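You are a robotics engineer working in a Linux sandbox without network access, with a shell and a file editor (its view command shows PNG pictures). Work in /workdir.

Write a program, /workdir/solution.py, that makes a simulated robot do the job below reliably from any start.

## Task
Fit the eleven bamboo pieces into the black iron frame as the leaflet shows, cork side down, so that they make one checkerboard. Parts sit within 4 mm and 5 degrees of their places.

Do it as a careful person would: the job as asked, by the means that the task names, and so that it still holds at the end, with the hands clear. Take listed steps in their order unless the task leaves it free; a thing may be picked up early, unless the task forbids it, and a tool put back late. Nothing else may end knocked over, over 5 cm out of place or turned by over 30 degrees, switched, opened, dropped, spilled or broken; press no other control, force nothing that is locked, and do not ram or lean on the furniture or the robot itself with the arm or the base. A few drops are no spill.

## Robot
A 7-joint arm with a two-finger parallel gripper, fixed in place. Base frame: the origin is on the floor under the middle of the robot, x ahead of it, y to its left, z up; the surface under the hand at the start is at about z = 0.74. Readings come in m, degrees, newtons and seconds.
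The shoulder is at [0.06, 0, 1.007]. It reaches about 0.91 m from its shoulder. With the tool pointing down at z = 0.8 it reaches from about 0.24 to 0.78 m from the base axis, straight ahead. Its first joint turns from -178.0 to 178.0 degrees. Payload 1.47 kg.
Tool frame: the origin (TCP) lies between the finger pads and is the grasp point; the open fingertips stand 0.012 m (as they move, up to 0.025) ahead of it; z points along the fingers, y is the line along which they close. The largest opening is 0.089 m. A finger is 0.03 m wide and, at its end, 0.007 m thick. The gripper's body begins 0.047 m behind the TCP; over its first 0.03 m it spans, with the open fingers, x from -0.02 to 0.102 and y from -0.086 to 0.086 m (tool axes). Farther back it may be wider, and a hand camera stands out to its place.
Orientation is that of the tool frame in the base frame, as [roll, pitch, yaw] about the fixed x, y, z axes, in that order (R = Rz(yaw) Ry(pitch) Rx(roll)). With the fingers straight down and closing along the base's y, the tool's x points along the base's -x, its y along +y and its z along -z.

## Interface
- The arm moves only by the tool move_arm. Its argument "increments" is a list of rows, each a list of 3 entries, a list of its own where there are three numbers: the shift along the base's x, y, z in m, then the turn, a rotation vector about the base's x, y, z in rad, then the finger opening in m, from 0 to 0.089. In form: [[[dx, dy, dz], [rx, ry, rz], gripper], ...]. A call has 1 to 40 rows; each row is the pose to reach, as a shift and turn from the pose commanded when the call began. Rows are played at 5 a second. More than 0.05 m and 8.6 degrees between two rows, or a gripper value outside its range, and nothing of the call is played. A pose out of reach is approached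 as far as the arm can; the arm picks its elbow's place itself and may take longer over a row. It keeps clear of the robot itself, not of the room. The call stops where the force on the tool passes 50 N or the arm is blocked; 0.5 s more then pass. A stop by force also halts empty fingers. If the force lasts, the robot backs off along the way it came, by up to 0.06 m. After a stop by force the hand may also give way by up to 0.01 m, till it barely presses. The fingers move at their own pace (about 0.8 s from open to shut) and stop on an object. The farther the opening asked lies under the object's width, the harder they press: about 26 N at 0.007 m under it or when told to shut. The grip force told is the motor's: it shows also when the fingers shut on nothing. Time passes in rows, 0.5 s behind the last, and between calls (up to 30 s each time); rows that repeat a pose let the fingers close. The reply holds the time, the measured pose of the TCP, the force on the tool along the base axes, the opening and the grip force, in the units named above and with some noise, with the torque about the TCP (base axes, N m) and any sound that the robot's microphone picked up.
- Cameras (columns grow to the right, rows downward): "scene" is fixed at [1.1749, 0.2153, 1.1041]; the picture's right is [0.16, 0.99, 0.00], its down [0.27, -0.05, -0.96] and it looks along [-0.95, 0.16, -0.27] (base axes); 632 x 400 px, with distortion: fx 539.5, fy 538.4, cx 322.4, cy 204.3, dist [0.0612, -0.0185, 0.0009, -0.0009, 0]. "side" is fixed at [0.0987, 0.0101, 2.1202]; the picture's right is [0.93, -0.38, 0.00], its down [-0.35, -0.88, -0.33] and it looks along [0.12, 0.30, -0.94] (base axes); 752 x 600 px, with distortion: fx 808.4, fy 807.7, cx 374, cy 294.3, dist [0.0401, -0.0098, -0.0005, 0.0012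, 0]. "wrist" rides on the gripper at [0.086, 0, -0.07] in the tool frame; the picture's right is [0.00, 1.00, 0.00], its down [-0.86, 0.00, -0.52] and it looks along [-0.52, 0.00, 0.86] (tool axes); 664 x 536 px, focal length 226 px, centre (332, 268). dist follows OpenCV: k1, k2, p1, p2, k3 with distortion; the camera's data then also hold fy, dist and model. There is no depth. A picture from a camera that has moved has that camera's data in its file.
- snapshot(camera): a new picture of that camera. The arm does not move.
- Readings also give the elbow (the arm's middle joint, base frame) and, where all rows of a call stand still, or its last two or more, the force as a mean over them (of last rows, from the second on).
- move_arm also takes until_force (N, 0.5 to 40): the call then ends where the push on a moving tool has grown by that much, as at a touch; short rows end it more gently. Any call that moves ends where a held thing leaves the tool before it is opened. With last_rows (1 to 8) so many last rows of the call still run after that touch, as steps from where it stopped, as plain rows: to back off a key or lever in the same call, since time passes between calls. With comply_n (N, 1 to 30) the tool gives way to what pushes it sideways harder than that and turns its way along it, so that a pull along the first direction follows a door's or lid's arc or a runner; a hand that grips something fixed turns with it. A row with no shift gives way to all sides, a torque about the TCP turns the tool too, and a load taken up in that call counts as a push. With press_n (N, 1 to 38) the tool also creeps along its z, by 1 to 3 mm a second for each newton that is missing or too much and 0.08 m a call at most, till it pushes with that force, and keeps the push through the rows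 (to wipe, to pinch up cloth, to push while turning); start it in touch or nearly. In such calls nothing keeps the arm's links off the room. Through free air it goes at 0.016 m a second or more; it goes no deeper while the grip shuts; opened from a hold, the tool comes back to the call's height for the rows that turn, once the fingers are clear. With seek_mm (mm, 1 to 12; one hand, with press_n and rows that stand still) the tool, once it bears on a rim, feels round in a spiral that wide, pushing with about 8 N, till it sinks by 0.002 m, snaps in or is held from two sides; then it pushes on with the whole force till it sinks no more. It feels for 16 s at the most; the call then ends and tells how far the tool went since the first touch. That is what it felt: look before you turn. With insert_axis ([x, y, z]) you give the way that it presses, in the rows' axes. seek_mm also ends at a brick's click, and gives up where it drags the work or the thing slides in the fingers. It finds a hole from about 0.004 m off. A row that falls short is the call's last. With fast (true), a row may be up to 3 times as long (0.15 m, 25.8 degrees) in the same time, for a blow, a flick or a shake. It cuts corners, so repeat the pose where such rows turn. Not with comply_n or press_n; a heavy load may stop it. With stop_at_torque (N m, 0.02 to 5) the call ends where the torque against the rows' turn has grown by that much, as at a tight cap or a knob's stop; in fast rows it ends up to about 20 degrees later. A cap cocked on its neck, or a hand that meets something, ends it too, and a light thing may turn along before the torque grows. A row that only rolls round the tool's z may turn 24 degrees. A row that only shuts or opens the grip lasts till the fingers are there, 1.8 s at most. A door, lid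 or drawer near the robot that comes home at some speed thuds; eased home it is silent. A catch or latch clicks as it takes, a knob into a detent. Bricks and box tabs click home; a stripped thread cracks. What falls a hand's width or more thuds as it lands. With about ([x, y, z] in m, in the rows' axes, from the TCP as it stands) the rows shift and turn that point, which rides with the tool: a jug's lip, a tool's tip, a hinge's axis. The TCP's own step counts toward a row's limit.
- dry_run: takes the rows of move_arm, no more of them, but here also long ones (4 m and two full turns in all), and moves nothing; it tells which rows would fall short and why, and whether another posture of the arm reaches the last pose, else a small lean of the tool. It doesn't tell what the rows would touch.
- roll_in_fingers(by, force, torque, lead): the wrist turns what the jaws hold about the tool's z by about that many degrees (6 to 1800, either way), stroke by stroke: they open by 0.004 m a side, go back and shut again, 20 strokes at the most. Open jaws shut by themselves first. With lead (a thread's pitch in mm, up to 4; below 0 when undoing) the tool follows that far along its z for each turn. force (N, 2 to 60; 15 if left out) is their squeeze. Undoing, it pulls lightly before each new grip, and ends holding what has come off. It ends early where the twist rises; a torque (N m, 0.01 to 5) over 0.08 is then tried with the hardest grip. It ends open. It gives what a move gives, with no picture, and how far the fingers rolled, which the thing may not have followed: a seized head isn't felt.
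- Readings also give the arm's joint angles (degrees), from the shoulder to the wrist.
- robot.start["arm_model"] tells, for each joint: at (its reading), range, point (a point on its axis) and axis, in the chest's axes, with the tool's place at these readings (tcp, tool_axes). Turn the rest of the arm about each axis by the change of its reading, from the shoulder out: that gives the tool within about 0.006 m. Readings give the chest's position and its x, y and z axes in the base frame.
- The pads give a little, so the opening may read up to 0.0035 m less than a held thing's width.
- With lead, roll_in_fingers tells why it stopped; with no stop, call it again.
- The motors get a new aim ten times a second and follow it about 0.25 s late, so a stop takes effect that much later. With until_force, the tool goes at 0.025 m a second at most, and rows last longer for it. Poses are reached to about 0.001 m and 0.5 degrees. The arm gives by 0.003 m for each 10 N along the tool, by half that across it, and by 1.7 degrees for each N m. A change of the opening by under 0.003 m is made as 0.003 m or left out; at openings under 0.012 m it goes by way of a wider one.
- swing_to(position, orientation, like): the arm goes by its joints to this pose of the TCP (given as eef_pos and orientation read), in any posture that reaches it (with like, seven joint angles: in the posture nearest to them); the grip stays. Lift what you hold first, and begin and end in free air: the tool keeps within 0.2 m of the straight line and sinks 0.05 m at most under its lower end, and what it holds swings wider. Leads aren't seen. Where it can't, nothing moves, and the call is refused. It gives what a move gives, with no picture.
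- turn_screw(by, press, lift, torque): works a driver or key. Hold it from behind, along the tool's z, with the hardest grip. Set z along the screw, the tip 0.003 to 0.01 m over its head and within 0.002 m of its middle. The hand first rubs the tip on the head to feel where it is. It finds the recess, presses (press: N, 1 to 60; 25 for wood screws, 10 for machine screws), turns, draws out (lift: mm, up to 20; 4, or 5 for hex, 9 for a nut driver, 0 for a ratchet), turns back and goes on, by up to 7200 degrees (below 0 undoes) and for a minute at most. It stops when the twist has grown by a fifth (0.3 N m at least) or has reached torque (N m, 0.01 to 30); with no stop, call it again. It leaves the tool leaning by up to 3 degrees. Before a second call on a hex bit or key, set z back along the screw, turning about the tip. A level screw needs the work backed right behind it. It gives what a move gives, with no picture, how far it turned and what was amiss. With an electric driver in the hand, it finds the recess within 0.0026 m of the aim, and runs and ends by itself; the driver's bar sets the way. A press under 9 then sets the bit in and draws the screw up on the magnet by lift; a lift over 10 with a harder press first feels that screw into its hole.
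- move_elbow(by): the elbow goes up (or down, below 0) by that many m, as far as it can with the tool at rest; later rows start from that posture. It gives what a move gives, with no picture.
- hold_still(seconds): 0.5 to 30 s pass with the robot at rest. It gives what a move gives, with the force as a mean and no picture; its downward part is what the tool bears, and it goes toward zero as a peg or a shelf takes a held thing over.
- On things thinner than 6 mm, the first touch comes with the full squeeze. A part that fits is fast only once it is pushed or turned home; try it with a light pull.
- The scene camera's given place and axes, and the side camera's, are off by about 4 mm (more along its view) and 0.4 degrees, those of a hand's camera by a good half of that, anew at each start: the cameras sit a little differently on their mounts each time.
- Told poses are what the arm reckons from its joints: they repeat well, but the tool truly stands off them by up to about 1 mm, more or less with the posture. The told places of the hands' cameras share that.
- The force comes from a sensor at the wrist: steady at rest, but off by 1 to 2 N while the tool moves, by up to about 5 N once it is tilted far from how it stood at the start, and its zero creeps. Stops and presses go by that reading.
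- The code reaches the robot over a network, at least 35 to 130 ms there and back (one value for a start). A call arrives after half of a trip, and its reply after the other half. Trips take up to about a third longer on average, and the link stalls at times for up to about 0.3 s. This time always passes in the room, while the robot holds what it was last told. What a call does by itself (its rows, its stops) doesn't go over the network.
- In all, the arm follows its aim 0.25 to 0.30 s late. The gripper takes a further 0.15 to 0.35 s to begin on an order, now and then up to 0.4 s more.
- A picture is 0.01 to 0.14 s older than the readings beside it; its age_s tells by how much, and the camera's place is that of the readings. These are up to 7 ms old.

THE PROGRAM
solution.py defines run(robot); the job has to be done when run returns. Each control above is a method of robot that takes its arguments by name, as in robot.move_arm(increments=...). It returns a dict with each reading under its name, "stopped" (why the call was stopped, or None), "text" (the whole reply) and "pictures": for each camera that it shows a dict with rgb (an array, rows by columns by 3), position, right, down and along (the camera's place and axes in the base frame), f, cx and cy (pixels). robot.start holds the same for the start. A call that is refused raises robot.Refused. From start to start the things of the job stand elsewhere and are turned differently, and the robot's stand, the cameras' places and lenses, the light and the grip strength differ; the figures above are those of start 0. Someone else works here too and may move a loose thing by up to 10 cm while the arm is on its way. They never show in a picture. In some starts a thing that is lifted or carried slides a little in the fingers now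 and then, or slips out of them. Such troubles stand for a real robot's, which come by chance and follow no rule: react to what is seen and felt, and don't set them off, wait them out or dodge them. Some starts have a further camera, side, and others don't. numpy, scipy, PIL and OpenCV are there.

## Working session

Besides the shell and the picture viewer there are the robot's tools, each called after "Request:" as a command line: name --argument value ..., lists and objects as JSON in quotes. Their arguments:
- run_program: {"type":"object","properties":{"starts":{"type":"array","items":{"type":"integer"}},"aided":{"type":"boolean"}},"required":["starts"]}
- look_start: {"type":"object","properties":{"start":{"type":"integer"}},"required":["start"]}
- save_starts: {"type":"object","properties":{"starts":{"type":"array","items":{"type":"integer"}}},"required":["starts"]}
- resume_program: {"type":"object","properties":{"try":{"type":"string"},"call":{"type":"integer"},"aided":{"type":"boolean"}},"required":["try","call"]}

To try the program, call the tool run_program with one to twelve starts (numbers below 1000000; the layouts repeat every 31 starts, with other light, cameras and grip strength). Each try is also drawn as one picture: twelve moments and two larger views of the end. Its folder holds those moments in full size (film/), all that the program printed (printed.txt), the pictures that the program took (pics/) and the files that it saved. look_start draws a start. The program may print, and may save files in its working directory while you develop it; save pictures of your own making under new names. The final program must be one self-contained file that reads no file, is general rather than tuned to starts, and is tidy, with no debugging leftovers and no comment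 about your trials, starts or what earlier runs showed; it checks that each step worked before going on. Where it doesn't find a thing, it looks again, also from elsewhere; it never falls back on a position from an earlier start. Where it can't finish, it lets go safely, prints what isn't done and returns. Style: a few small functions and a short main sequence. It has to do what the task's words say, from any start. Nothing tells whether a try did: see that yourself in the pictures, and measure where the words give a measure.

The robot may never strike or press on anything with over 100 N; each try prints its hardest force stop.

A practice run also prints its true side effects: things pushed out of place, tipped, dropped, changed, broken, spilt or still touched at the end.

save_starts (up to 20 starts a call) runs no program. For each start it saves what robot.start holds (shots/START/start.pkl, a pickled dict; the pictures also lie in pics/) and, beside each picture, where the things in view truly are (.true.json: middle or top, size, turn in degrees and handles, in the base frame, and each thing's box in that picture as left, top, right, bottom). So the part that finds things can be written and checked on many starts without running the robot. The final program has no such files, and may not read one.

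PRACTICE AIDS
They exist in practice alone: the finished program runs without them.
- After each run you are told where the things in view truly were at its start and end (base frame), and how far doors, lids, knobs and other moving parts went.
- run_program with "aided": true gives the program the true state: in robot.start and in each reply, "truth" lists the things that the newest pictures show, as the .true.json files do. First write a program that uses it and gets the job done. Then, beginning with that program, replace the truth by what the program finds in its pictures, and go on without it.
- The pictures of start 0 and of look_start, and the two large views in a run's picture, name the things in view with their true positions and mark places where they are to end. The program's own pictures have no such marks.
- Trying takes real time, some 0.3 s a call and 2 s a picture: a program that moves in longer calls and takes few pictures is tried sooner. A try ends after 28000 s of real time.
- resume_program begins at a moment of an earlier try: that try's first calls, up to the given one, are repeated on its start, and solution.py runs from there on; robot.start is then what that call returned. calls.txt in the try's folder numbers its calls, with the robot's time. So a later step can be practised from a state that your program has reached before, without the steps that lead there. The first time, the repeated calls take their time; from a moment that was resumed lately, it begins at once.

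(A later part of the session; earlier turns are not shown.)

```bash
cd /workdir/dev; sed -n 430,860p core.py
```

```text
    Returns for each thing the share of its edges that do so, with those of the things on it.
    """
    things = list(play)
    stiffness = np.concatenate([*play.values(), camera_play]) ** -2.0
    moved = np.zeros(len(stiffness))
    for reach in reaches:
        equations = [found for view in views if (found := edge_equations(view, things, reach))]
        if not equations:
            return dict.fromkeys(things, UNSEEN)
        by_thing, offsets, trust, clear, plausible = map(np.concatenate, zip(*equations))
        rates, step = by_thing.reshape(len(offsets), -1), np.zeros(len(stiffness))
        for scale in reach * np.array([1, 0.5, 0.3, 0.2]):
            weights = trust * clear ** 2 / (1 + ((offsets - rates @ step) / scale) ** 2)
            step = np.linalg.solve((rates.T * weights) @ rates + np.diag(stiffness),
                                   rates.T @ (weights * offsets) - stiffness * moved)
        moved += step
        for thing, change in zip(things, step.reshape(-1, 6)):
            thing.place = thing.place @ rigid(change[:3], change[3:])
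        for view in views:
            view.pose = view.pose @ rigid(step[-6:-3], step[-3:])
    on_edge = plausible & (abs(offsets - rates @ step) < 1.25)
    return {thing: edge_share(by_thing[:, n], trust, on_edge) for n, thing in enumerate(things)}


def on_its_face(thing, play):
    """The play of an upright thing, for one that may rest on another face."""
    return (play.reshape(2, 3) @ abs(resting_face(thing.pose)[:3, :3])).ravel()


def best_fit(views, thing, poses, plays, camera_play=FIXED):
    """Refines the thing from each of the poses, leaves it at the best fit, and returns that share."""
    fits = []
    for pose in poses:
        thing.put(pose, thing.base)
        fits.append((refine([copy(view) for view in views], plays, camera_play)[thing], thing.pose))
    share, pose = max(fits, key=lambda fit: fit[0])
    thing.put(pose, thing.base)
    return share


def find_frame(views, frame, near, span, turn):
    pose, _ = match(views, frame, spun(near, turn), span, 5 * MM)
    return match(views, frame, spun(pose, 6 * DEG, 1.5 * DEG), 8 * MM, 2 * MM)[0]


def handle_side(views, frame):
    """The frame's pose or the opposite one, whichever has its handle on something dark."""
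    def darkness(pose):
        points = apply(pose, np.array([corners.mean(0) for corners, _ in frame.blocks[1:]]))
        return sum(peek(view.layers[IRON] - view.layers[WOOD], view.project(points)).sum() for view in views)
    return max(frame.pose, frame.pose @ turned(UP, np.pi), key=darkness)


def wood_spots(views, middle, span, leaflet):
    """Places within reach where the pictures show a piece-sized patch of wood, other than printed."""
    grain = 4 * MM
    half = int(span / grain)
    layers = np.sum([view.from_above((*middle, TABLE + HEIGHT / 2), half, grain) for view in views], axis=0)
    wood = layers[WOOD] / np.maximum(layers[SEEN], 1)
    patch = cv2.GaussianBlur(wood, (0, 0), 0.018 / grain)
    peaks = (patch == cv2.dilate(patch, None, iterations=6)) & (patch > 0.25) & (cv2.blur(wood, (41, 41)) < 0.5)
    spots = (np.argwhere(peaks)[:, ::-1] - half) * grain + middle
    printed = leaflet_distance(leaflet, np.c_[spots, np.full(len(spots), TABLE)]) < -0.01
    return spots[(norm(spots - SHOULDER[:2], axis=1) < REACH) & ~printed]


def find_pieces(views, pieces, spots):
    """Puts the pieces on the spots that suit them best, and returns those that got a place."""
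    offers = []
    for spot in spots:
        def hindrance(view):
            return norm(view.pose[:2, 3] - spot) - view.shows((*spot, TABLE))
        clearest = sorted(views, key=hindrance)[:2]
        for piece in pieces:
            pose, share = match(clearest[:1], piece, spun(rigid((*spot, TABLE)), step=10 * DEG), 0.02, 2.5 * MM)
            if share > 0.42:
                offers.append((*match(clearest, piece, spun(pose, 6 * DEG, 3 * DEG), 5 * MM, 1.5 * MM), piece))
    found = []
    for pose, share, piece in sorted(offers, key=lambda offer: -offer[1]):
        middles = apply(pose, piece.boxes.mean(1))
        if share > 0.5 and piece not in found and all(other.distance(middles).min() > 0 for other in found):
            piece.put(pose)
            found.append(piece)
    return found


def fallen_poses(views, piece, spots):
    """The likeliest poses of a piece that may lie aslant, on any face or on top of other things."""
    offers = [match(views, piece, spun(piece.stood(face, spot, TABLE + up), step=12 * DEG), 0.035, 2.5 * MM)
              for face, spot, up in product([UPRIGHT, *FALLEN], spots, (0, 0.014, 0.028))
              if np.ptp(piece.corners(face)[:, 2]) + up < TALLEST]
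    steps = np.vstack([np.zeros(6), np.eye(6)[2:], -np.eye(6)[2:]]) * (0, 0, 0.03, 1, 1, 0.6)
    for pose, _ in sorted(offers, key=lambda offer: -offer[1])[:6]:
        for size in np.array([12, 12, 12, 8, 8, 8, 4, 4, 4]) * DEG:
            pose, share = match(views, piece, [nudged(pose, size * step) for step in steps], 8 * MM, 1.5 * MM)
        if share > 0.5:
            yield pose


def find_leaflet(views, middle):
    """Pose of the middle of the leaflet's foot, from the board that is printed on it."""
    grain, half, rim = 6 * MM, 85, 40
    slant = 0.027 + (5.5 - np.arange(6)) * LEAFLET_CELL
    across = (np.arange(8) - 5) * LEAFLET_CELL
    contrasts = [sum(layers[LIGHT] - layers[DARK] for layers in (
        view.from_above((*middle, TABLE + up * np.sin(LEAFLET_SLOPE)), half + rim, grain) for view in views))
        for up in slant]
    contrasts = [cv2.GaussianBlur(contrast, (0, 0), 1.5) for contrast in contrasts]
    best, leaflet = 0, None
    for turn in spun(np.eye(4), step=2 * DEG):
        score = 0
        for row, column in product(range(6), range(8)):
            cell = apply(turn, np.array([across[column], slant[row] * np.cos(LEAFLET_SLOPE), 0]))
            x, y = np.round(cell[:2] / grain).astype(int) + rim
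            score += contrasts[row][y:y + 2 * half + 1, x:x + 2 * half + 1] * (1 if (row + column) % 2 else -1)
        if score.max() > best:
            best, (row, column) = score.max(), np.unravel_index(score.argmax(), score.shape)
            leaflet = rigid((*(middle + (np.array([column, row]) - half) * grain), TABLE)) @ turn
    return leaflet if best > 20 else None


# ---------------------------------------------------------------- the arm

def hand_pose(position, yaw, lean=0.0, roll=0.0):
    """Fingers down, the camera on the side of yaw, the fingertips tilted toward that side by lean."""
    return rigid(position, Rotation.from_euler("ZXY", (yaw, np.pi + roll, lean)).as_rotvec())


def posture(pose):
    """The distance from shoulder to wrist, the wrist's bend and the hand's twist, for a pose."""
    x, y, along = (pose[:3, 3] - SHOULDER) @ pose[:3, :3] - (0, 0, HAND_LENGTH)
    across = np.hypot(x, y) - WRIST_OFFSET
    stretch = np.hypot(across, along)
    cosine = (FOREARM ** 2 + stretch ** 2 - UPPER_ARM ** 2) / (2 * FOREARM * stretch)
    bend = np.arctan2(across, along) - np.arccos(np.clip(cosine, -1, 1)) - FOREARM_KINK
    return stretch, bend, -np.arctan2(y, x)


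def to_polar(pose):
    """Radius, bearing, height, turn, lean and roll of the hand, about the arm's first axis."""
    yaw, roll, lean = Rotation.from_matrix(pose[:3, :3] * (1, -1, -1)).as_euler("ZXY")
    radius, bearing, twist = norm(pose[:2, 3] - SHOULDER[:2]), bearing_of(pose[:, 3]), posture(pose)[2]
    return np.array([radius, bearing, pose[2, 3], wrap(yaw - bearing + twist) - twist, -lean, roll])


def from_polar(radius, bearing, height, turn=0.0, lean=0.0, roll=0.0):
    x, y = SHOULDER[:2] + radius * np.array([np.cos(bearing), np.sin(bearing)])
    return hand_pose((x, y, height), bearing + turn, lean, roll)


def margins(pose, leaflet):
    """Room left for reach, wrist, leaflet, tilt and table: ample from 1 up, and none at 0."""
    stretch, bend, twist = posture(pose)
    corners = apply(pose, HAND_CORNERS)
    clear = leaflet_distance(leaflet, corners).min()
    return np.array([(UPPER_ARM + FOREARM - 0.009 - stretch) / 0.02, (bend + 15 * DEG) / (30 * DEG),
                     (164 * DEG - abs(twist)) / (15 * DEG), (clear - 0.014) / 0.02,
                     (-pose[2, 2] - 0.45) / 0.1, (corners[:, 2].min() - TABLE - 0.025) / 0.01])


def clears_table(hand):
    return margins(hand, None)[-2:].min() > 0.2


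def strain(pose, leaflet):
    """What a pose of the hand costs; other leaflets may stand in a row with this one."""
    left = margins(pose, leaflet)
    row = leaflet_distance(leaflet, apply(pose, HAND_CORNERS), half_width=1.0).min()
    return np.inf if left.min() < 0 else np.maximum(1 - left, 0).sum() + np.clip(1 - row / 0.03, 0, 3)


def route(start, end, leaflet):
    """Poses from start to end, round the arm's first axis, drawn back as far as the way needs it."""
    first, last = to_polar(start), to_polar(end)
    enough = min(0, margins(start, leaflet).min(), margins(end, leaflet).min()) - 0.2
    ways = []
    for limit in (1.0, 0.75, 0.7, 0.65, 0.6, 0.55, 0.5, 0.45, 0.4):
        corners = [first, np.r_[min(first[0], limit), first[1:]], np.r_[min(last[0], limit), last[1:]], last]
        poses = []
        for a, b in zip(corners, corners[1:]):
            radius, bearing, height, turn, lean, roll = b - a
            count = max(norm((radius, bearing * max(a[0], b[0]), height)) / 0.035,
                        norm((bearing + turn, lean, roll)) / (7.5 * DEG))
            poses += [from_polar(*polar) for polar in np.linspace(a, b, int(np.ceil(count)) + 1)[1:]]
        ways.append((min([enough] + [margins(pose, leaflet).min() for pose in poses]), poses + [end]))
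        if ways[-1][0] == enough:
            break
    return max(ways, key=lambda way: way[0])[1]


def backed_off(hand, by):
    """The pose from which the fingers come down along their pads' faces."""
    closing = hand[:3, 1]
    return rigid(by * (UP - closing * closing[2])) @ hand


class Arm:
    """The robot, with its last readings and the error of its hand camera's told place."""

    def __init__(self, robot):
        self.robot, self.state = robot, robot.start
        self.opening, self.mount_error = WIDEST, np.eye(4)

    @property
    def pose(self):
        turn = Rotation.from_euler("xyz", self.state["orientation"], degrees=True)
        return rigid(self.state["eef_pos"], turn.as_rotvec())

    @property
    def holding(self):
        return self.state["grip_force"] > 8 and self.state["grip_width"] > self.opening + 4 * MM

    @property
    def twisted(self):
        return max(np.abs(self.state["joint angles"])[[2, 4]]) > 45

    def look(self):
        return View(self.robot.snapshot(camera="wrist")["pictures"]["wrist"], self)

    def play(self, changes, **options):
        """Plays rows of shift and turn, and tells whether they ran to their end."""
        rows = [[*np.round(change, 4).reshape(2, 3).tolist(), float(self.opening)] for change in changes]
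        try:
            self.state = self.robot.move_arm(increments=rows, **options)
        except self.robot.Refused as refusal:
            raise Setback(refusal) from refusal
        return not self.state["stopped"]

    def follow(self, poses):
        for first in range(0, len(poses), 22):
            start, part = self.pose, poses[first:first + 22]
            if not self.play([difference(start, pose) for pose in part]):
                raise Setback(self.state["stopped"])
            if not close(self.pose, part[-1], 8 * MM, 4 * DEG):
                raise Setback("the arm fell short")

    def shift(self, by, step, **options):
        return self.play(np.linspace(0, (*by, 0, 0, 0), min(int(norm(by) / step), 38) + 2)[1:], **options)

    def rise(self, by):
        if not self.shift(UP * by, step=0.02):
            raise Setback(self.state["stopped"])

    def feel_toward(self, goal, force, step=2 * MM):
        """Goes straight toward a pose until a touch, and tells how much higher it has stayed."""
        self.shift(goal[:3, 3] - self.pose[:3, 3], step, until_force=force)
        return self.pose[2, 3] - goal[2, 3]

    def lower(self, by, force, step=2 * MM):
        return self.feel_toward(raised(self.pose, -by), force, step)

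    def set_fingers(self, opening):
        self.opening = np.clip(opening, 0, WIDEST)
        self.play(np.zeros((3, 6)))
        return self.state["grip_width"]

    def settle(self, goal):
        """Homes in on a pose more finely than the arm's smallest step, by coming at it anew."""
        tolerance = np.array([0.22 * MM, 0.22 * MM, 1.5 * MM, 0.35 * DEG, 0.35 * DEG, 0.18 * DEG])
        jog = np.array([3 * MM, 3 * MM, 3 * MM, 1.5 * DEG, 1.5 * DEG, 1.5 * DEG])
        for attempt in range(10):
            error = difference(self.pose, goal)
            off = abs(error) > tolerance * (1 + attempt / 15)
            if not off.any():
                return
            error = off * np.where(abs(error) > 4 * tolerance, error, error / 2)
            if not self.play([error + off * jog, error, error]):
                raise Setback(self.state["stopped"])

    def straighten(self):
        """Draws the hand up and back, and swings the arm into its upright posture."""
        radius, bearing = to_polar(self.pose)[:2]
        pose = from_polar(np.clip(radius, 0.4, 0.5), bearing, TABLE + LEAFLET_TOP + 0.07)
        self.shift(pose[:3, 3] - self.pose[:3, 3], step=0.03)
        angles = Rotation.from_matrix(pose[:3, :3]).as_euler("xyz", degrees=True)
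        with suppress(self.robot.Refused):
            self.state = self.robot.move_elbow(by=0.3)
            self.state = self.robot.swing_to(position=pose[:3, 3].tolist(), orientation=angles.tolist(),
                                             like=[bearing / DEG, -5, 0, 120, 0, 70, 0])


# ---------------------------------------------------------------- choosing grips

# The hand's pose in the piece's axes, and how the piece is turned when put down, unless it goes to its slot.
Grip = namedtuple("Grip", "pose width cost outcome", defaults=[None])
Plan = namedtuple("Plan", "cost grip approach opening", defaults=[None] * 3)


def pad_spans(lean, depth):
    """Along a leaning pad: where it comes near the piece's top, where it bears, and its lowest height."""
    x, z = np.meshgrid(np.linspace(-PAD / 2, PAD / 2, 31), np.linspace(-0.03, 0, 31))
    along, _, up = apply(hand_pose((0, 0, 0), 0, lean), np.c_[x.ravel(), 0 * x.ravel(), z.ravel()]).T
    spans = [along[up < up.min() + depth - below] for below in (-MM, 2.5 * MM)]
    near, bearing = (np.array([span.min(), span.max()]) for span in spans)
    return near + (-2.5 * MM, 2.5 * MM), bearing + (MM, -MM), up.min()


def walls(cells, near, bearing):
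    """The outermost walls between the pads, and the stretch over which the pads face each other on them."""
    between = cells[(cells[:, 1, 0] > near[0]) & (cells[:, 0, 0] < near[1])]
    if not len(between):
        return None
    sides = between[:, 0, 1].min(), between[:, 1, 1].max()
    start, end = bearing
    for n, side in enumerate(sides):
        wall = between[abs(between[:, n, 1] - side) < MM][:, :, 0].clip(*bearing)
        wall = wall[wall[:, 1] > wall[:, 0] + MM]
        start, end = max(start, wall.min(initial=1)), min(end, wall.max(initial=-1))
    return (*sides, start, end) if end - start > 6 * MM and sides[1] - sides[0] < WIDEST - 4 * MM else None


def grips(piece, face, lean, depth):
    """The best grips from above on each side of a piece that rests on a face."""
    near, bearing, lowest = pad_spans(lean, depth)
    for quarter in range(4):
        basis = inv(face) @ turned(UP, quarter * np.pi / 2)
        cells = np.sort(piece.boxes @ basis[:3, :3], axis=1)
        middle, top, options = cells.mean((0, 1)), cells[:, 1, 2].max(), []
        for x in np.arange(-0.06, 0.06, 1.5 * MM):
            if found := walls(cells[cells[:, 1, 2] > top - MM], near + x, bearing + x):
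                left, right, start, end = found
                cost = (3 * max(1 - (end - start) / 0.018, 0) + abs((start + end) / 2 - middle[0]) / 0.02
                        + ((right - left) / 0.05) ** 2 + abs(lean) / (15 * DEG))
                tip = hand_pose((x, (left + right) / 2, top - depth - lowest), 0, lean)
                options.append((x, Grip(basis @ tip @ rigid(-UP * fingertip(right - left)), right - left, cost)))
        while options:
            best_x, best = min(options, key=lambda option: option[1].cost)
            options = [option for option in options if abs(option[0] - best_x) > 0.012]
            yield best


def all_grips(piece, face):
    return [grip._replace(outcome=face) for lean in np.arange(-55, 56, 11) * DEG
            for grip in grips(piece, face, lean, 0.014) if clears_table(piece.stood(face, np.zeros(2)) @ grip.pose)]


def finger_points(pose, width, opening):
    """Points of the space that the fingers' ends sweep between a grip and an opening."""
    tip = fingertip(width)
    sideways = np.linspace(width / 2 + MM, opening / 2 + 0.009, 3)
    points = product(np.linspace(-0.017, 0.017, 4), np.r_[-sideways, sideways], (tip, tip - 0.01, tip - 0.02))
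    return apply(pose, np.array(list(points)))


def room(things, points):
    return min([thing.distance(points).min() for thing in things], default=1.0)


class Work:
    """The arm and all that is known about the things."""

    def __init__(self, robot):
        self.arm, self.frame, self.leaflet = Arm(robot), make_frame(), None
        self.pieces = [make_piece(mark) for mark in "123456789AB"]
        self.table_points, self.misses, self.pushed, self.staged, self.pressed = [], [], [], set(), set()
        self.board_in_doubt = False

    @property
    def missing(self):
        return [piece for piece in self.pieces if piece.place is None]

    @property
    def waiting(self):
        return [piece for piece in self.pieces if piece.base is not self.frame]

    def pieces_on(self, base):
        return [piece for piece in self.pieces if piece.place is not None and piece.base is base]

    def things(self, but=None):
        return [thing for thing in [self.frame] + self.pieces if thing.place is not None and thing is not but]

    def slot(self, piece):
        return self.frame.pose @ piece.slot

    def travel(self, pose):
        self.arm.follow(route(self.arm.pose, pose, self.leaflet))

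    def cost(self, hand):
        """What it costs to come down to a pose of the hand, more where that has gone wrong before."""
        misses = sum(close(hand, miss, 0.015, 20 * DEG) for miss in self.misses)
        return (strain(hand, self.leaflet) + strain(backed_off(hand, HOVER), self.leaflet)) / 2 + 2 * misses


def taking(work, piece, pose, grip, skew=0.0):
    """The plan for a grip on the piece lying at a pose; a skewed hand turns the piece as it shuts."""
    tip = apply(grip.pose, np.array([0, 0, fingertip(grip.width)]))
    approach = rigid(tip, (0, 0, skew)) @ rigid(-tip) @ grip.pose
    hand = pose @ approach
    cost = grip.cost + work.cost(hand)
    if cost < np.inf and abs(hand[2, 1]) < 0.7:
        for extra, spare in enumerate((0.016, 0.008)):
            opening = min(grip.width + spare + 0.06 * abs(skew), WIDEST)
            points = finger_points(hand, grip.width, opening)
            if points[:, 2].min() > TABLE + MM and room(work.things(but=piece), points) > MM:
                if not skew or room([piece], finger_points(piece.pose @ approach, opening, opening)) > 3 * MM:
                    return Plan(cost + 2 * extra + 6 * abs(skew), grip, approach, opening)
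    return Plan(np.inf)


def cheapest(plans):
    return min(plans, key=lambda plan: plan.cost, default=Plan(np.inf))


def release_height(work, piece, hand, width, margin):
    """How far above its place the hand has to let go, for the fingers to stay clear of all else."""
    points, others = finger_points(hand, width, width + RELEASE), work.things(but=piece)
    if room(others, points) > margin:
        return 0.0
    return next((up for up in np.arange(1, 17) * MM if room(others, points + (0, 0, up)) > margin), np.inf)


def slot_grips(work, piece):
    """Grips with which the piece can be set into its slot, with the cost of that added."""
    for lean, depth in product(np.array([0, 8, 16, 24, 32, 40, -8, -16]) * DEG, (9 * MM, 12 * MM)):
        for grip in grips(piece, UPRIGHT, lean, depth):
            hand = work.slot(piece) @ grip.pose
            cost = work.cost(hand)
            if cost < np.inf and (drop := release_height(work, piece, hand, grip.width, 2 * MM)) < 0.0155:
                yield grip._replace(cost=grip.cost + cost + (drop - 2 * depth) / 0.006 + 3)


def letting_go(piece, grip, turn, spot):
    """The pose, turned so, in which a piece is let go: on a spot, or as near to it as the fingers allow."""
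    pose = piece.stood(turn, spot)
    return raised(pose, max(TABLE + 1.5 * MM - finger_points(pose @ grip.pose, grip.width, WIDEST)[:, 2].min(), 0))


def tipping_grips(piece, face):
    """Grips with which a fallen piece can be tipped so far that it comes down nearer to upright."""
    corners, weight = piece.corners(face), apply(face, piece.boxes.mean((0, 1)))
    for grip, sense in product(all_grips(piece, face), (1, -1)):
```

```bash
cd /workdir/dev; sed -n 860,1300p core.py
```

```text
    for grip, sense in product(all_grips(piece, face), (1, -1)):
        axis = sense * (face @ grip.pose)[:3, 1]
        balance = np.arctan2(((corners - weight) @ np.cross(axis, UP)).max(), weight[2] - corners[:, 2].min())
        landed = turned(axis, np.pi / 2) @ face
        if landed[2, 2] > face[2, 2] + 0.5 and (tall := np.ptp(piece.corners(landed)[:, 2])) < TALLEST:
            for angle in np.linspace(min(balance + 22 * DEG, 86 * DEG), np.pi / 2, 3):
                tipped = turned(axis, angle) @ face
                pose = letting_go(piece, grip, tipped, np.zeros(2))
                hand, drop = pose @ grip.pose, piece.corners(pose)[:, 2].min() - TABLE
                if clears_table(hand) and drop < 8 * MM:
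                    cost = grip.cost + 3 * (2 - hand[2, 2] ** 2 - angle) + drop / (3 * MM) + (tall - HEIGHT) / 0.03
                    yield grip._replace(cost=cost, outcome=tipped)


def useful_grips(work, piece, face):
    usable = slot_grips(work, piece) if face is UPRIGHT else tipping_grips(piece, face)
    return sorted(usable, key=lambda grip: grip.cost)


def plan_shift(work, piece):
    """A grip that merely takes the piece away from where it lies."""
    return cheapest(taking(work, piece, piece.pose, grip, skew * DEG)
                    for grip in all_grips(piece, resting_face(piece.pose)) for skew in (0, 12, -12, 24, -24))


def plan_move(work, piece):
    """The piece to take next and how: this one, toward its slot or aside, or else one that is in its way."""
    useful = useful_grips(work, piece, resting_face(piece.pose))
    direct = cheapest(taking(work, piece, piece.pose, grip) for grip in useful)
    if direct.grip and (piece in work.staged or direct.cost < max(useful[0].cost + 3, 6)):
        return piece, direct
    neighbours = sorted(work.pieces_on(None), key=lambda other: room([other], piece.corners(piece.pose)))
    for mover in [piece] + [other for other in neighbours if other is not piece][:1]:
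        if useful and room([mover], piece.corners(piece.pose)) < 0.04 and (plan := plan_shift(work, mover)).grip:
            return mover, plan
    piece.lose()
    work.board_in_doubt = True
    raise Setback(f"no grip reaches {piece.name} and its slot")


def free_spots(work, piece):
    """Spots of bare table within easy reach, the nearest and roomiest first."""
    known = np.float32(work.table_points)
    hull, spots = cv2.convexHull(known), []
    for spot in product(*(np.arange(low, high, 0.02) for low, high in zip(known.min(0), known.max(0)))):
        space = room(work.things(but=piece), np.array([(*spot, TABLE)]))
        if cv2.pointPolygonTest(hull, spot, True) > 0.02 and space > 0.04 and 0.42 < norm(spot - SHOULDER[:2]) < 0.67:
            spots.append((norm(spot - piece.pose[:2, 3]) - 5 * min(space, 0.075), spot))
    return [spot for _, spot in sorted(spots)]


def resting_place(work, piece, outcome):
    """The pose on bare table to which the held piece is best brought, to be taken from there again."""
    held = Grip(inv(piece.place), work.arm.state["grip_width"], 0)
    then, options = useful_grips(work, piece, resting_face(outcome))[:12], []
    for spot in free_spots(work, piece)[:40]:
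        for pose in (letting_go(piece, held, turn, spot) for turn in spun(outcome, step=20 * DEG)[1:]):
            cost = taking(work, piece, pose, held).cost + norm(difference(piece.pose, pose)[3:])
            corners = piece.corners(pose)
            space = min(room(work.things(but=piece), corners), leaflet_distance(work.leaflet, corners).min() - 0.02)
            if cost < np.inf and space > 0.012:
                again = cheapest(taking(work, piece, pose, grip) for grip in then).cost
                options.append((cost + min(again, 30), pose))
        if any(cost < 30 for cost, _ in options):
            break
    if not options:
        raise Setback(f"there is no room to put {piece.name} down")
    return min(options, key=lambda option: option[0])[1]


def way_in(work, piece):
    """The pose near its slot at which the piece has most room to come down between the others."""
    shares = np.array(list(product((0, 0.15, 0.85, 1), (0, 0.15, 0.85, 1), [0.5])))
    points = np.vstack([low + shares * (high - low) for low, high in piece.boxes])
    best = np.zeros(3)
    for step in (1, 1, 0.25):
        changes = best + step * np.array(list(product(range(-2, 3), range(-2, 3), (-1, 0, 1))))
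        poses = [work.slot(piece) @ rigid((x * MM, y * MM, 0), (0, 0, turn * DEG)) for x, y, turn in changes]
        gaps = [other.distance(np.array([apply(pose, points) for pose in poses])) for other in work.pieces_on(work.frame)]
        costs = sum(np.exp(-gap / (0.7 * MM)).sum(1) for gap in gaps) + changes ** 2 @ (0.1, 0.1, 0.6)
        best = changes[costs.argmin()]
    return poses[costs.argmin()]


def pushes(work, piece):
    """For each wall that stands out of the slot: a cost, where shut fingers fit beside it, and their way."""
    for middle, quarter in product(piece.boxes.mean(1), range(4)):
        wall = rigid(middle, (0, 0, quarter * np.pi / 2)) @ rigid((PITCH / 2, 0, 0))
        outward = (piece.pose @ wall)[:3, 0]
        out = difference(work.slot(piece) @ wall, piece.pose @ wall)[:3] @ outward
        for aside, yaw, lean in product((0, -0.01, 0.01), (90, -90), (0, 12, 24)) if out > 2 * MM else ():
            tip = hand_pose((0.011, aside, PAD / 2 * np.sin(lean * DEG)), yaw * DEG, lean * DEG)
            hand = piece.pose @ wall @ tip @ rigid(-UP * fingertip(0))
            if room(work.things(), finger_points(hand, 0, 0)) > MM and (cost := work.cost(hand)) < np.inf:
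                yield cost + lean / 15 + (abs(aside) / 10 - out) / MM, piece, hand, -outward * (out + 4 * MM)


def plan_push(work):
    """The piece, hand pose and way for pushing a seated piece home, if one needs that."""
    options = [push for piece in work.pieces_on(work.frame) if work.pushed.count(piece) < 3
               for push in pushes(work, piece)]
    return min(options, key=lambda option: option[0])[1:] if options else None


# ---------------------------------------------------------------- looking

def look_from(work, radius, bearing, height, turn=0, lean=0):
    work.arm.opening = WIDEST
    work.travel(from_polar(radius, bearing, height, turn * DEG, lean * DEG))
    return work.arm.look()


def backdrop(work):
    return dict.fromkeys(work.things(), FIXED)


def spot_frame(work):
    """Brings the hand camera over the frame, from where the first pictures show it, and finds it."""
    arm, frame = work.arm, work.frame
    views = [View(picture, arm if name == "wrist" else None) for name, picture in arm.robot.start["pictures"].items()]
    pose, share = match(views, frame, spun(on_table(arm.pose), np.pi / 2), 0.65, 8 * MM)
    arm.straighten()
    own, guess = bearing_of(arm.pose[:, 3]), bearing_of(pose[:, 3])
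    first = [guess] if share > 0.45 and abs(guess - own) < 70 * DEG else []
    for bearing in first + [own + aside * DEG for aside in (0, -35, 35, -70, 70)]:
        view = look_from(work, 0.5, bearing, 1.02, lean=25)
        pose = find_frame([view], frame, on_table(view.pose), 0.35, np.pi)
        if best_fit([view], frame, [pose], {frame: LYING}, MOUNT) > RIGHT:
            frame.put(pose)
            return view
    frame.lose()
    raise Setback("the frame is not to be seen")


def survey(work):
    """Finds frame, leaflet and pieces, and with them the true place of the hand's camera."""
    arm, frame = work.arm, work.frame
    views = [spot_frame(work)]
    middle = frame.pose[:2, 3]
    for radius, aside, turn, lean in ((0.56, -28, 0, 25), (0.5, -17, 90, 0), (0.5, 17, -90, 0), (0.56, 28, 0, 25)):
        views.append(look_from(work, radius, bearing_of(middle) + aside * DEG, 1.02, turn, lean))
    work.leaflet = find_leaflet(views, middle)
    find_pieces(views, work.pieces, wood_spots(views, middle, 0.55, work.leaflet))
    shares = refine(views, dict.fromkeys(work.things(), LYING), MOUNT, (6, 5, 4, 3, 2, 1.5))
    for piece in work.pieces_on(None):
        if shares[piece] < RIGHT:
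            piece.place = None
    arm.mount_error = inv(views[0].told) @ views[0].pose
    frame.put(handle_side(views, frame))
    take_stock(work, views, middle, 0.55)
    work.table_points = [thing.pose[:2, 3] for thing in work.things()]


def track_frame(work, views):
    """Measures the frame and the pieces in it; a frame that was moved is looked for nearby."""
    frame, before = work.frame, on_table(work.frame.pose)
    play = backdrop(work) | {frame: NEARBY}
    if best_fit(views, frame, [before], play) < RIGHT:
        bare = [view.without(work.pieces_on(None) + work.pieces_on(work.arm)) for view in views]
        if best_fit(views, frame, [before, find_frame(bare, frame, before, 0.18, 60 * DEG)], play) < RIGHT:
            frame.put(before)
            work.board_in_doubt = True
            raise Setback("the frame is not where it was")
    refine(views, play | dict.fromkeys(work.pieces_on(frame), SEATED))


def take_stock(work, views, middle, span):
    """Forgets loose pieces that have gone from their places, and looks for all that are missing."""
    def verify(pieces, least):
        shares = refine(views, backdrop(work) | {piece: on_its_face(piece, LYING) for piece in pieces})
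        for piece in pieces:
            if shares[piece] < least:
                piece.lose()

    verify([piece for piece in work.pieces_on(None) if norm(piece.pose[:2, 3] - middle) < span], WRONG)
    if work.missing:
        bare = [view.without(work.things()) for view in views]
        verify(find_pieces(bare, work.missing, wood_spots(bare, middle, span, work.leaflet)), RIGHT)


def look_round(work, point):
    """Three pictures of a point on the table, from different sides."""
    radius, bearing = norm(point - SHOULDER[:2]), bearing_of(point)
    radius = np.clip(radius - 0.03, 0.36, 0.6)
    return [look_from(work, radius - 0.05 * (side == 0), bearing + 0.05 / radius * side, 0.92, 70 * side)
            for side in (-1, 0, 1)]


def accept_if_seated(work, piece):
    """Counts a piece as seated if it lies flat on the frame's floor at its slot, and tells whether it does."""
    off = abs(difference(work.slot(piece), piece.pose))
    seated = norm(off[:2]) < PITCH / 2 and off[2] < 2 * MM and norm(off[3:5]) < 2.5 * DEG and off[5] < 10 * DEG
    if seated:
        piece.put(piece.pose, work.frame)
        piece.place = rigid((*piece.place[:2, 3], FLOOR), (0, 0, heading(piece.place)))
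    return seated


def find_fallen(work, views, piece, point):
    """Looks near a point for a piece in any pose, and takes it to lie flat if the pictures allow that."""
    bare = [view.without(work.things()) for view in views]
    spots = sorted(wood_spots(bare, point, 0.25, work.leaflet), key=lambda spot: norm(spot - point))[:2]
    poses, others = [work.slot(piece), *fallen_poses(bare, piece, [point, *spots])], backdrop(work)
    share, pose = best_fit(views, piece, poses, others | {piece: FREE}), piece.pose
    flat_share = best_fit(views, piece, [piece.flattened(pose)], others | {piece: on_its_face(piece, LYING)})
    if share - flat_share > (0.03 if room(others, piece.corners(pose)) < 0.012 else 0.2):
        piece.put(pose)
    return max(share, flat_share) > RIGHT


def search(work, piece):
    """Looks for a piece round the place where it was last, and then over the whole table."""
    middle = work.frame.pose[:2, 3]
    points = [] if piece.last_seen is None else [piece.last_seen[:2, 3]]
    points += [from_polar(0.6, bearing_of(middle) + aside * DEG, 0)[:2, 3] for aside in (0, -30, 30)]
    for point in points:
        views = look_round(work, point)
        take_stock(work, views, point, 0.25)
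        if piece.place is not None or find_fallen(work, views, piece, point):
            accept_if_seated(work, piece)
            return
        piece.place = None
    raise Setback(f"{piece.name} is not to be seen")


def measure_piece(work, piece):
    """Measures a lying piece from close by, and tells whether it is still about where it was."""
    view, before = work.arm.look(), piece.pose
    bare = view.without(work.things(but=piece))
    pose, _ = match([bare], piece, spun(before, 20 * DEG, 4 * DEG), 0.025, 1.5 * MM)
    play = on_its_face(piece, NEARBY) if close(before, piece.flattened(before), 2 * MM, DEG) else SETTLING
    if best_fit([view], piece, [before, pose], backdrop(work) | {piece: play}) < RIGHT:
        piece.put(before)
        piece.lose()
        raise Setback(f"{piece.name} is not where it was")
    return close(before, piece.pose, 6 * MM, 5 * DEG)


def measure_held(work, view, piece):
    """Between the pads a piece can slide, and turn about the line along which they close."""
    closing, before = abs(piece.place[1, :3]), piece.pose
    play = backdrop(work) | {piece: np.r_[3 * MM - 2 * MM * closing, 0.2 * DEG + 3 * DEG * closing]}
    if best_fit([view], piece, [before], play) < RIGHT or not close(before, piece.pose, 3 * MM, 3 * DEG):
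        piece.put(before, work.arm)
        raise Setback(f"{piece.name} has slid in the fingers")


def check_seats(work, views, pieces):
    """Makes sure that the pieces sit in their slots; those that do not have to be found anew."""
    track_frame(work, views)
    for piece in pieces:
        share = best_fit(views, piece, [piece.pose], backdrop(work) | {piece: SETTLING})
        if share < UNSEEN or not accept_if_seated(work, piece):
            piece.lose()
    if work.missing:
        raise Setback(f"{work.missing[0].name} does not sit in its slot")


def inspect(work):
    work.board_in_doubt = False
    check_seats(work, look_round(work, work.frame.pose[:2, 3]), work.pieces_on(work.frame))


# ---------------------------------------------------------------- the job

def lift(work, piece):
    work.arm.rise(max(TABLE + FLOOR + CARRY - piece.corners(piece.pose)[:, 2].min(), 0.015))


def take(work, piece, plan):
    arm, width = work.arm, plan.grip.width
    hand = piece.pose @ plan.approach
    work.misses.append(hand)
    arm.follow([backed_off(hand, 0.028), backed_off(hand, 0.02)])
    if arm.feel_toward(hand, force=5) > 2 * MM:
        raise Setback(f"the fingers met something at {piece.name}")
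    if not -3 * MM < arm.set_fingers(width - 0.009) - width < 5 * MM:
        raise Setback(f"the fingers did not close on {piece.name}")
    x, _, z = apply(inv(arm.pose), hand[:3, 3])
    piece.base, piece.place = arm, rigid((x, 0, z)) @ inv(plan.grip.pose)
    work.misses.pop()
    work.pressed.discard(piece)
    lift(work, piece)


def let_go(work, piece, pose, base=None):
    arm = work.arm
    arm.set_fingers(arm.state["grip_width"] + RELEASE)
    piece.put(pose, base)
    arm.rise(0.035)


def set_down(work, piece, outcome):
    """Puts the held piece on bare table; unless it is upright, it has to be found there anew."""
    goal = resting_place(work, piece, outcome)
    work.travel(raised(goal, FLOOR + CARRY) @ inv(piece.place))
    work.arm.lower(FLOOR + CARRY - 0.015, force=3, step=5 * MM)
    work.arm.lower(piece.corners(piece.pose)[:, 2].min() - TABLE + MM, force=3)
    let_go(work, piece, goal)
    work.staged.add(piece)
    if outcome is not UPRIGHT:
        piece.lose()


def hover_over_slot(work, piece):
    """Brings the held piece over its slot, and measures both."""
    for _ in range(4):
        hand = work.slot(piece) @ inv(piece.place)
        if margins(hand, work.leaflet).min() < -0.3:
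            break
        work.travel(raised(hand, CARRY))
        view = work.arm.look()
        measure_held(work, view, piece)
        track_frame(work, [view])
        if close(hand, work.slot(piece) @ inv(piece.place), 4 * MM, 4 * DEG):
            return
    raise Setback(f"this grip does not bring {piece.name} to its slot")


def insert(work, piece):
    """Lowers the piece where there is most room, draws it home sideways and lets it go."""
    arm = work.arm
    for _ in range(2):
        hover_over_slot(work, piece)
        entry, home = (pose @ inv(piece.place) for pose in (way_in(work, piece), work.slot(piece)))
        arm.settle(raised(entry, HEIGHT + 4 * MM))
        if arm.lower(arm.pose[2, 3] - home[2, 3] - ENGAGED, force=10, step=MM) < 1.3 * MM:
            change = difference(arm.pose, raised(home, ENGAGED))
            arm.play([change / 2, change, change])
            height = release_height(work, piece, home, arm.state["grip_width"], 0)
            arm.lower(max(ENGAGED - height, 0), force=6, step=1.5 * MM)
            let_go(work, piece, work.slot(piece), work.frame)
            check_seats(work, [arm.look()], [piece])
            return
        lift(work, piece)
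    work.misses.append(home)
    work.board_in_doubt = True
    raise Setback(f"{piece.name} did not go in")


def press(work, piece):
    """Presses with shut fingers on the highest cell of a piece that stands proud of its slot."""
    top = max(apply(piece.pose, piece.boxes.mean(1) + UP * HEIGHT / 2), key=lambda point: point[2])
    hands = [hand_pose(top, yaw * DEG, lean * DEG) @ rigid(-UP * fingertip(0))
             for yaw, lean in product(range(0, 360, 30), (0, 12, 24))]
    work.arm.opening = 0
    work.travel(raised(min(hands, key=lambda hand: work.cost(hand) + 20 * hand[2, 2]), 0.03))
    work.arm.lower(top[2] - TABLE - FLOOR - HEIGHT + 0.033, force=12, step=MM)
    work.arm.rise(0.04)
    work.pressed.add(piece)
    piece.lose()


def push(work, piece, hand, way):
    """Pushes a piece along the frame's floor with shut fingers, if the frame is still where it was."""
    arm, frame_before = work.arm, work.frame.pose
    arm.opening = 0
    work.travel(raised(hand, HOVER))
    track_frame(work, [arm.look()])
    if close(frame_before, work.frame.pose, 1.5 * MM, DEG):
        work.pushed.append(piece)
        if arm.feel_toward(hand, force=5) < 2 * MM:
            arm.shift(way, step=MM, until_force=6)
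        arm.shift(-way / norm(way) * 2 * MM, step=2 * MM)
        arm.rise(HOVER)
        piece.lose()


def advance(work, piece):
    """Brings a loose piece one move nearer to sitting in its slot."""
    off = difference(work.slot(piece), piece.pose)
    if piece not in work.pressed and norm(off[:2]) < 3.5 * MM and off[2] < 0.015 and norm(off[3:]) < 15 * DEG:
        return press(work, piece)
    piece, plan = plan_move(work, piece)
    work.arm.opening = plan.opening
    work.travel(backed_off(piece.pose @ plan.approach, HOVER))
    if measure_piece(work, piece):
        take(work, piece, plan)
        if plan.grip.outcome is None:
            insert(work, piece)
        else:
            set_down(work, piece, plan.grip.outcome)


def recover(work):
    """After a setback: sets down what the hand holds, on bare table if it can, and lifts the hand clear."""
    arm = work.arm
    for piece in work.pieces_on(arm):
        if arm.holding:
            with suppress(Setback):
                lift(work, piece)
                set_down(work, piece, resting_face(piece.pose))
    if arm.holding:
        arm.lower(arm.pose[2, 3] - TABLE, force=4, step=3 * MM)
    for piece in work.pieces_on(arm):
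        piece.lose()
    arm.set_fingers(arm.state["grip_width"] + RELEASE)
    arm.shift(UP * max(TABLE + 0.1 - arm.pose[2, 3], 0), step=0.02)


def next_step(work):
    """Does the next thing that is to be done, and tells whether the board is complete."""
    waiting = work.waiting
    if work.arm.twisted:
        work.arm.straighten()
    if work.frame.place is None:
        survey(work)
    elif work.missing:
        search(work, work.missing[0])
    elif work.board_in_doubt or not waiting:
        inspect(work)
    elif plan := plan_push(work):
        push(work, *plan)
    else:
        advance(work, waiting[0])
    return not waiting


def run(robot):
    work, trouble, fewest, steps_since_progress = Work(robot), "no progress", 11, 0
    while steps_since_progress < PATIENCE:
        try:
            if next_step(work):
                print("All eleven pieces sit in the frame.")
                return
        except Setback as setback:
            trouble = setback
            recover(work)
        steps_since_progress = 0 if len(work.waiting) < fewest else steps_since_progress + 1
        fewest = min(fewest, len(work.waiting))
    undone = ", ".join(piece.name for piece in work.waiting) or "the last check"
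    print(f"Not done: {undone}. Last setback: {trouble}.")
```

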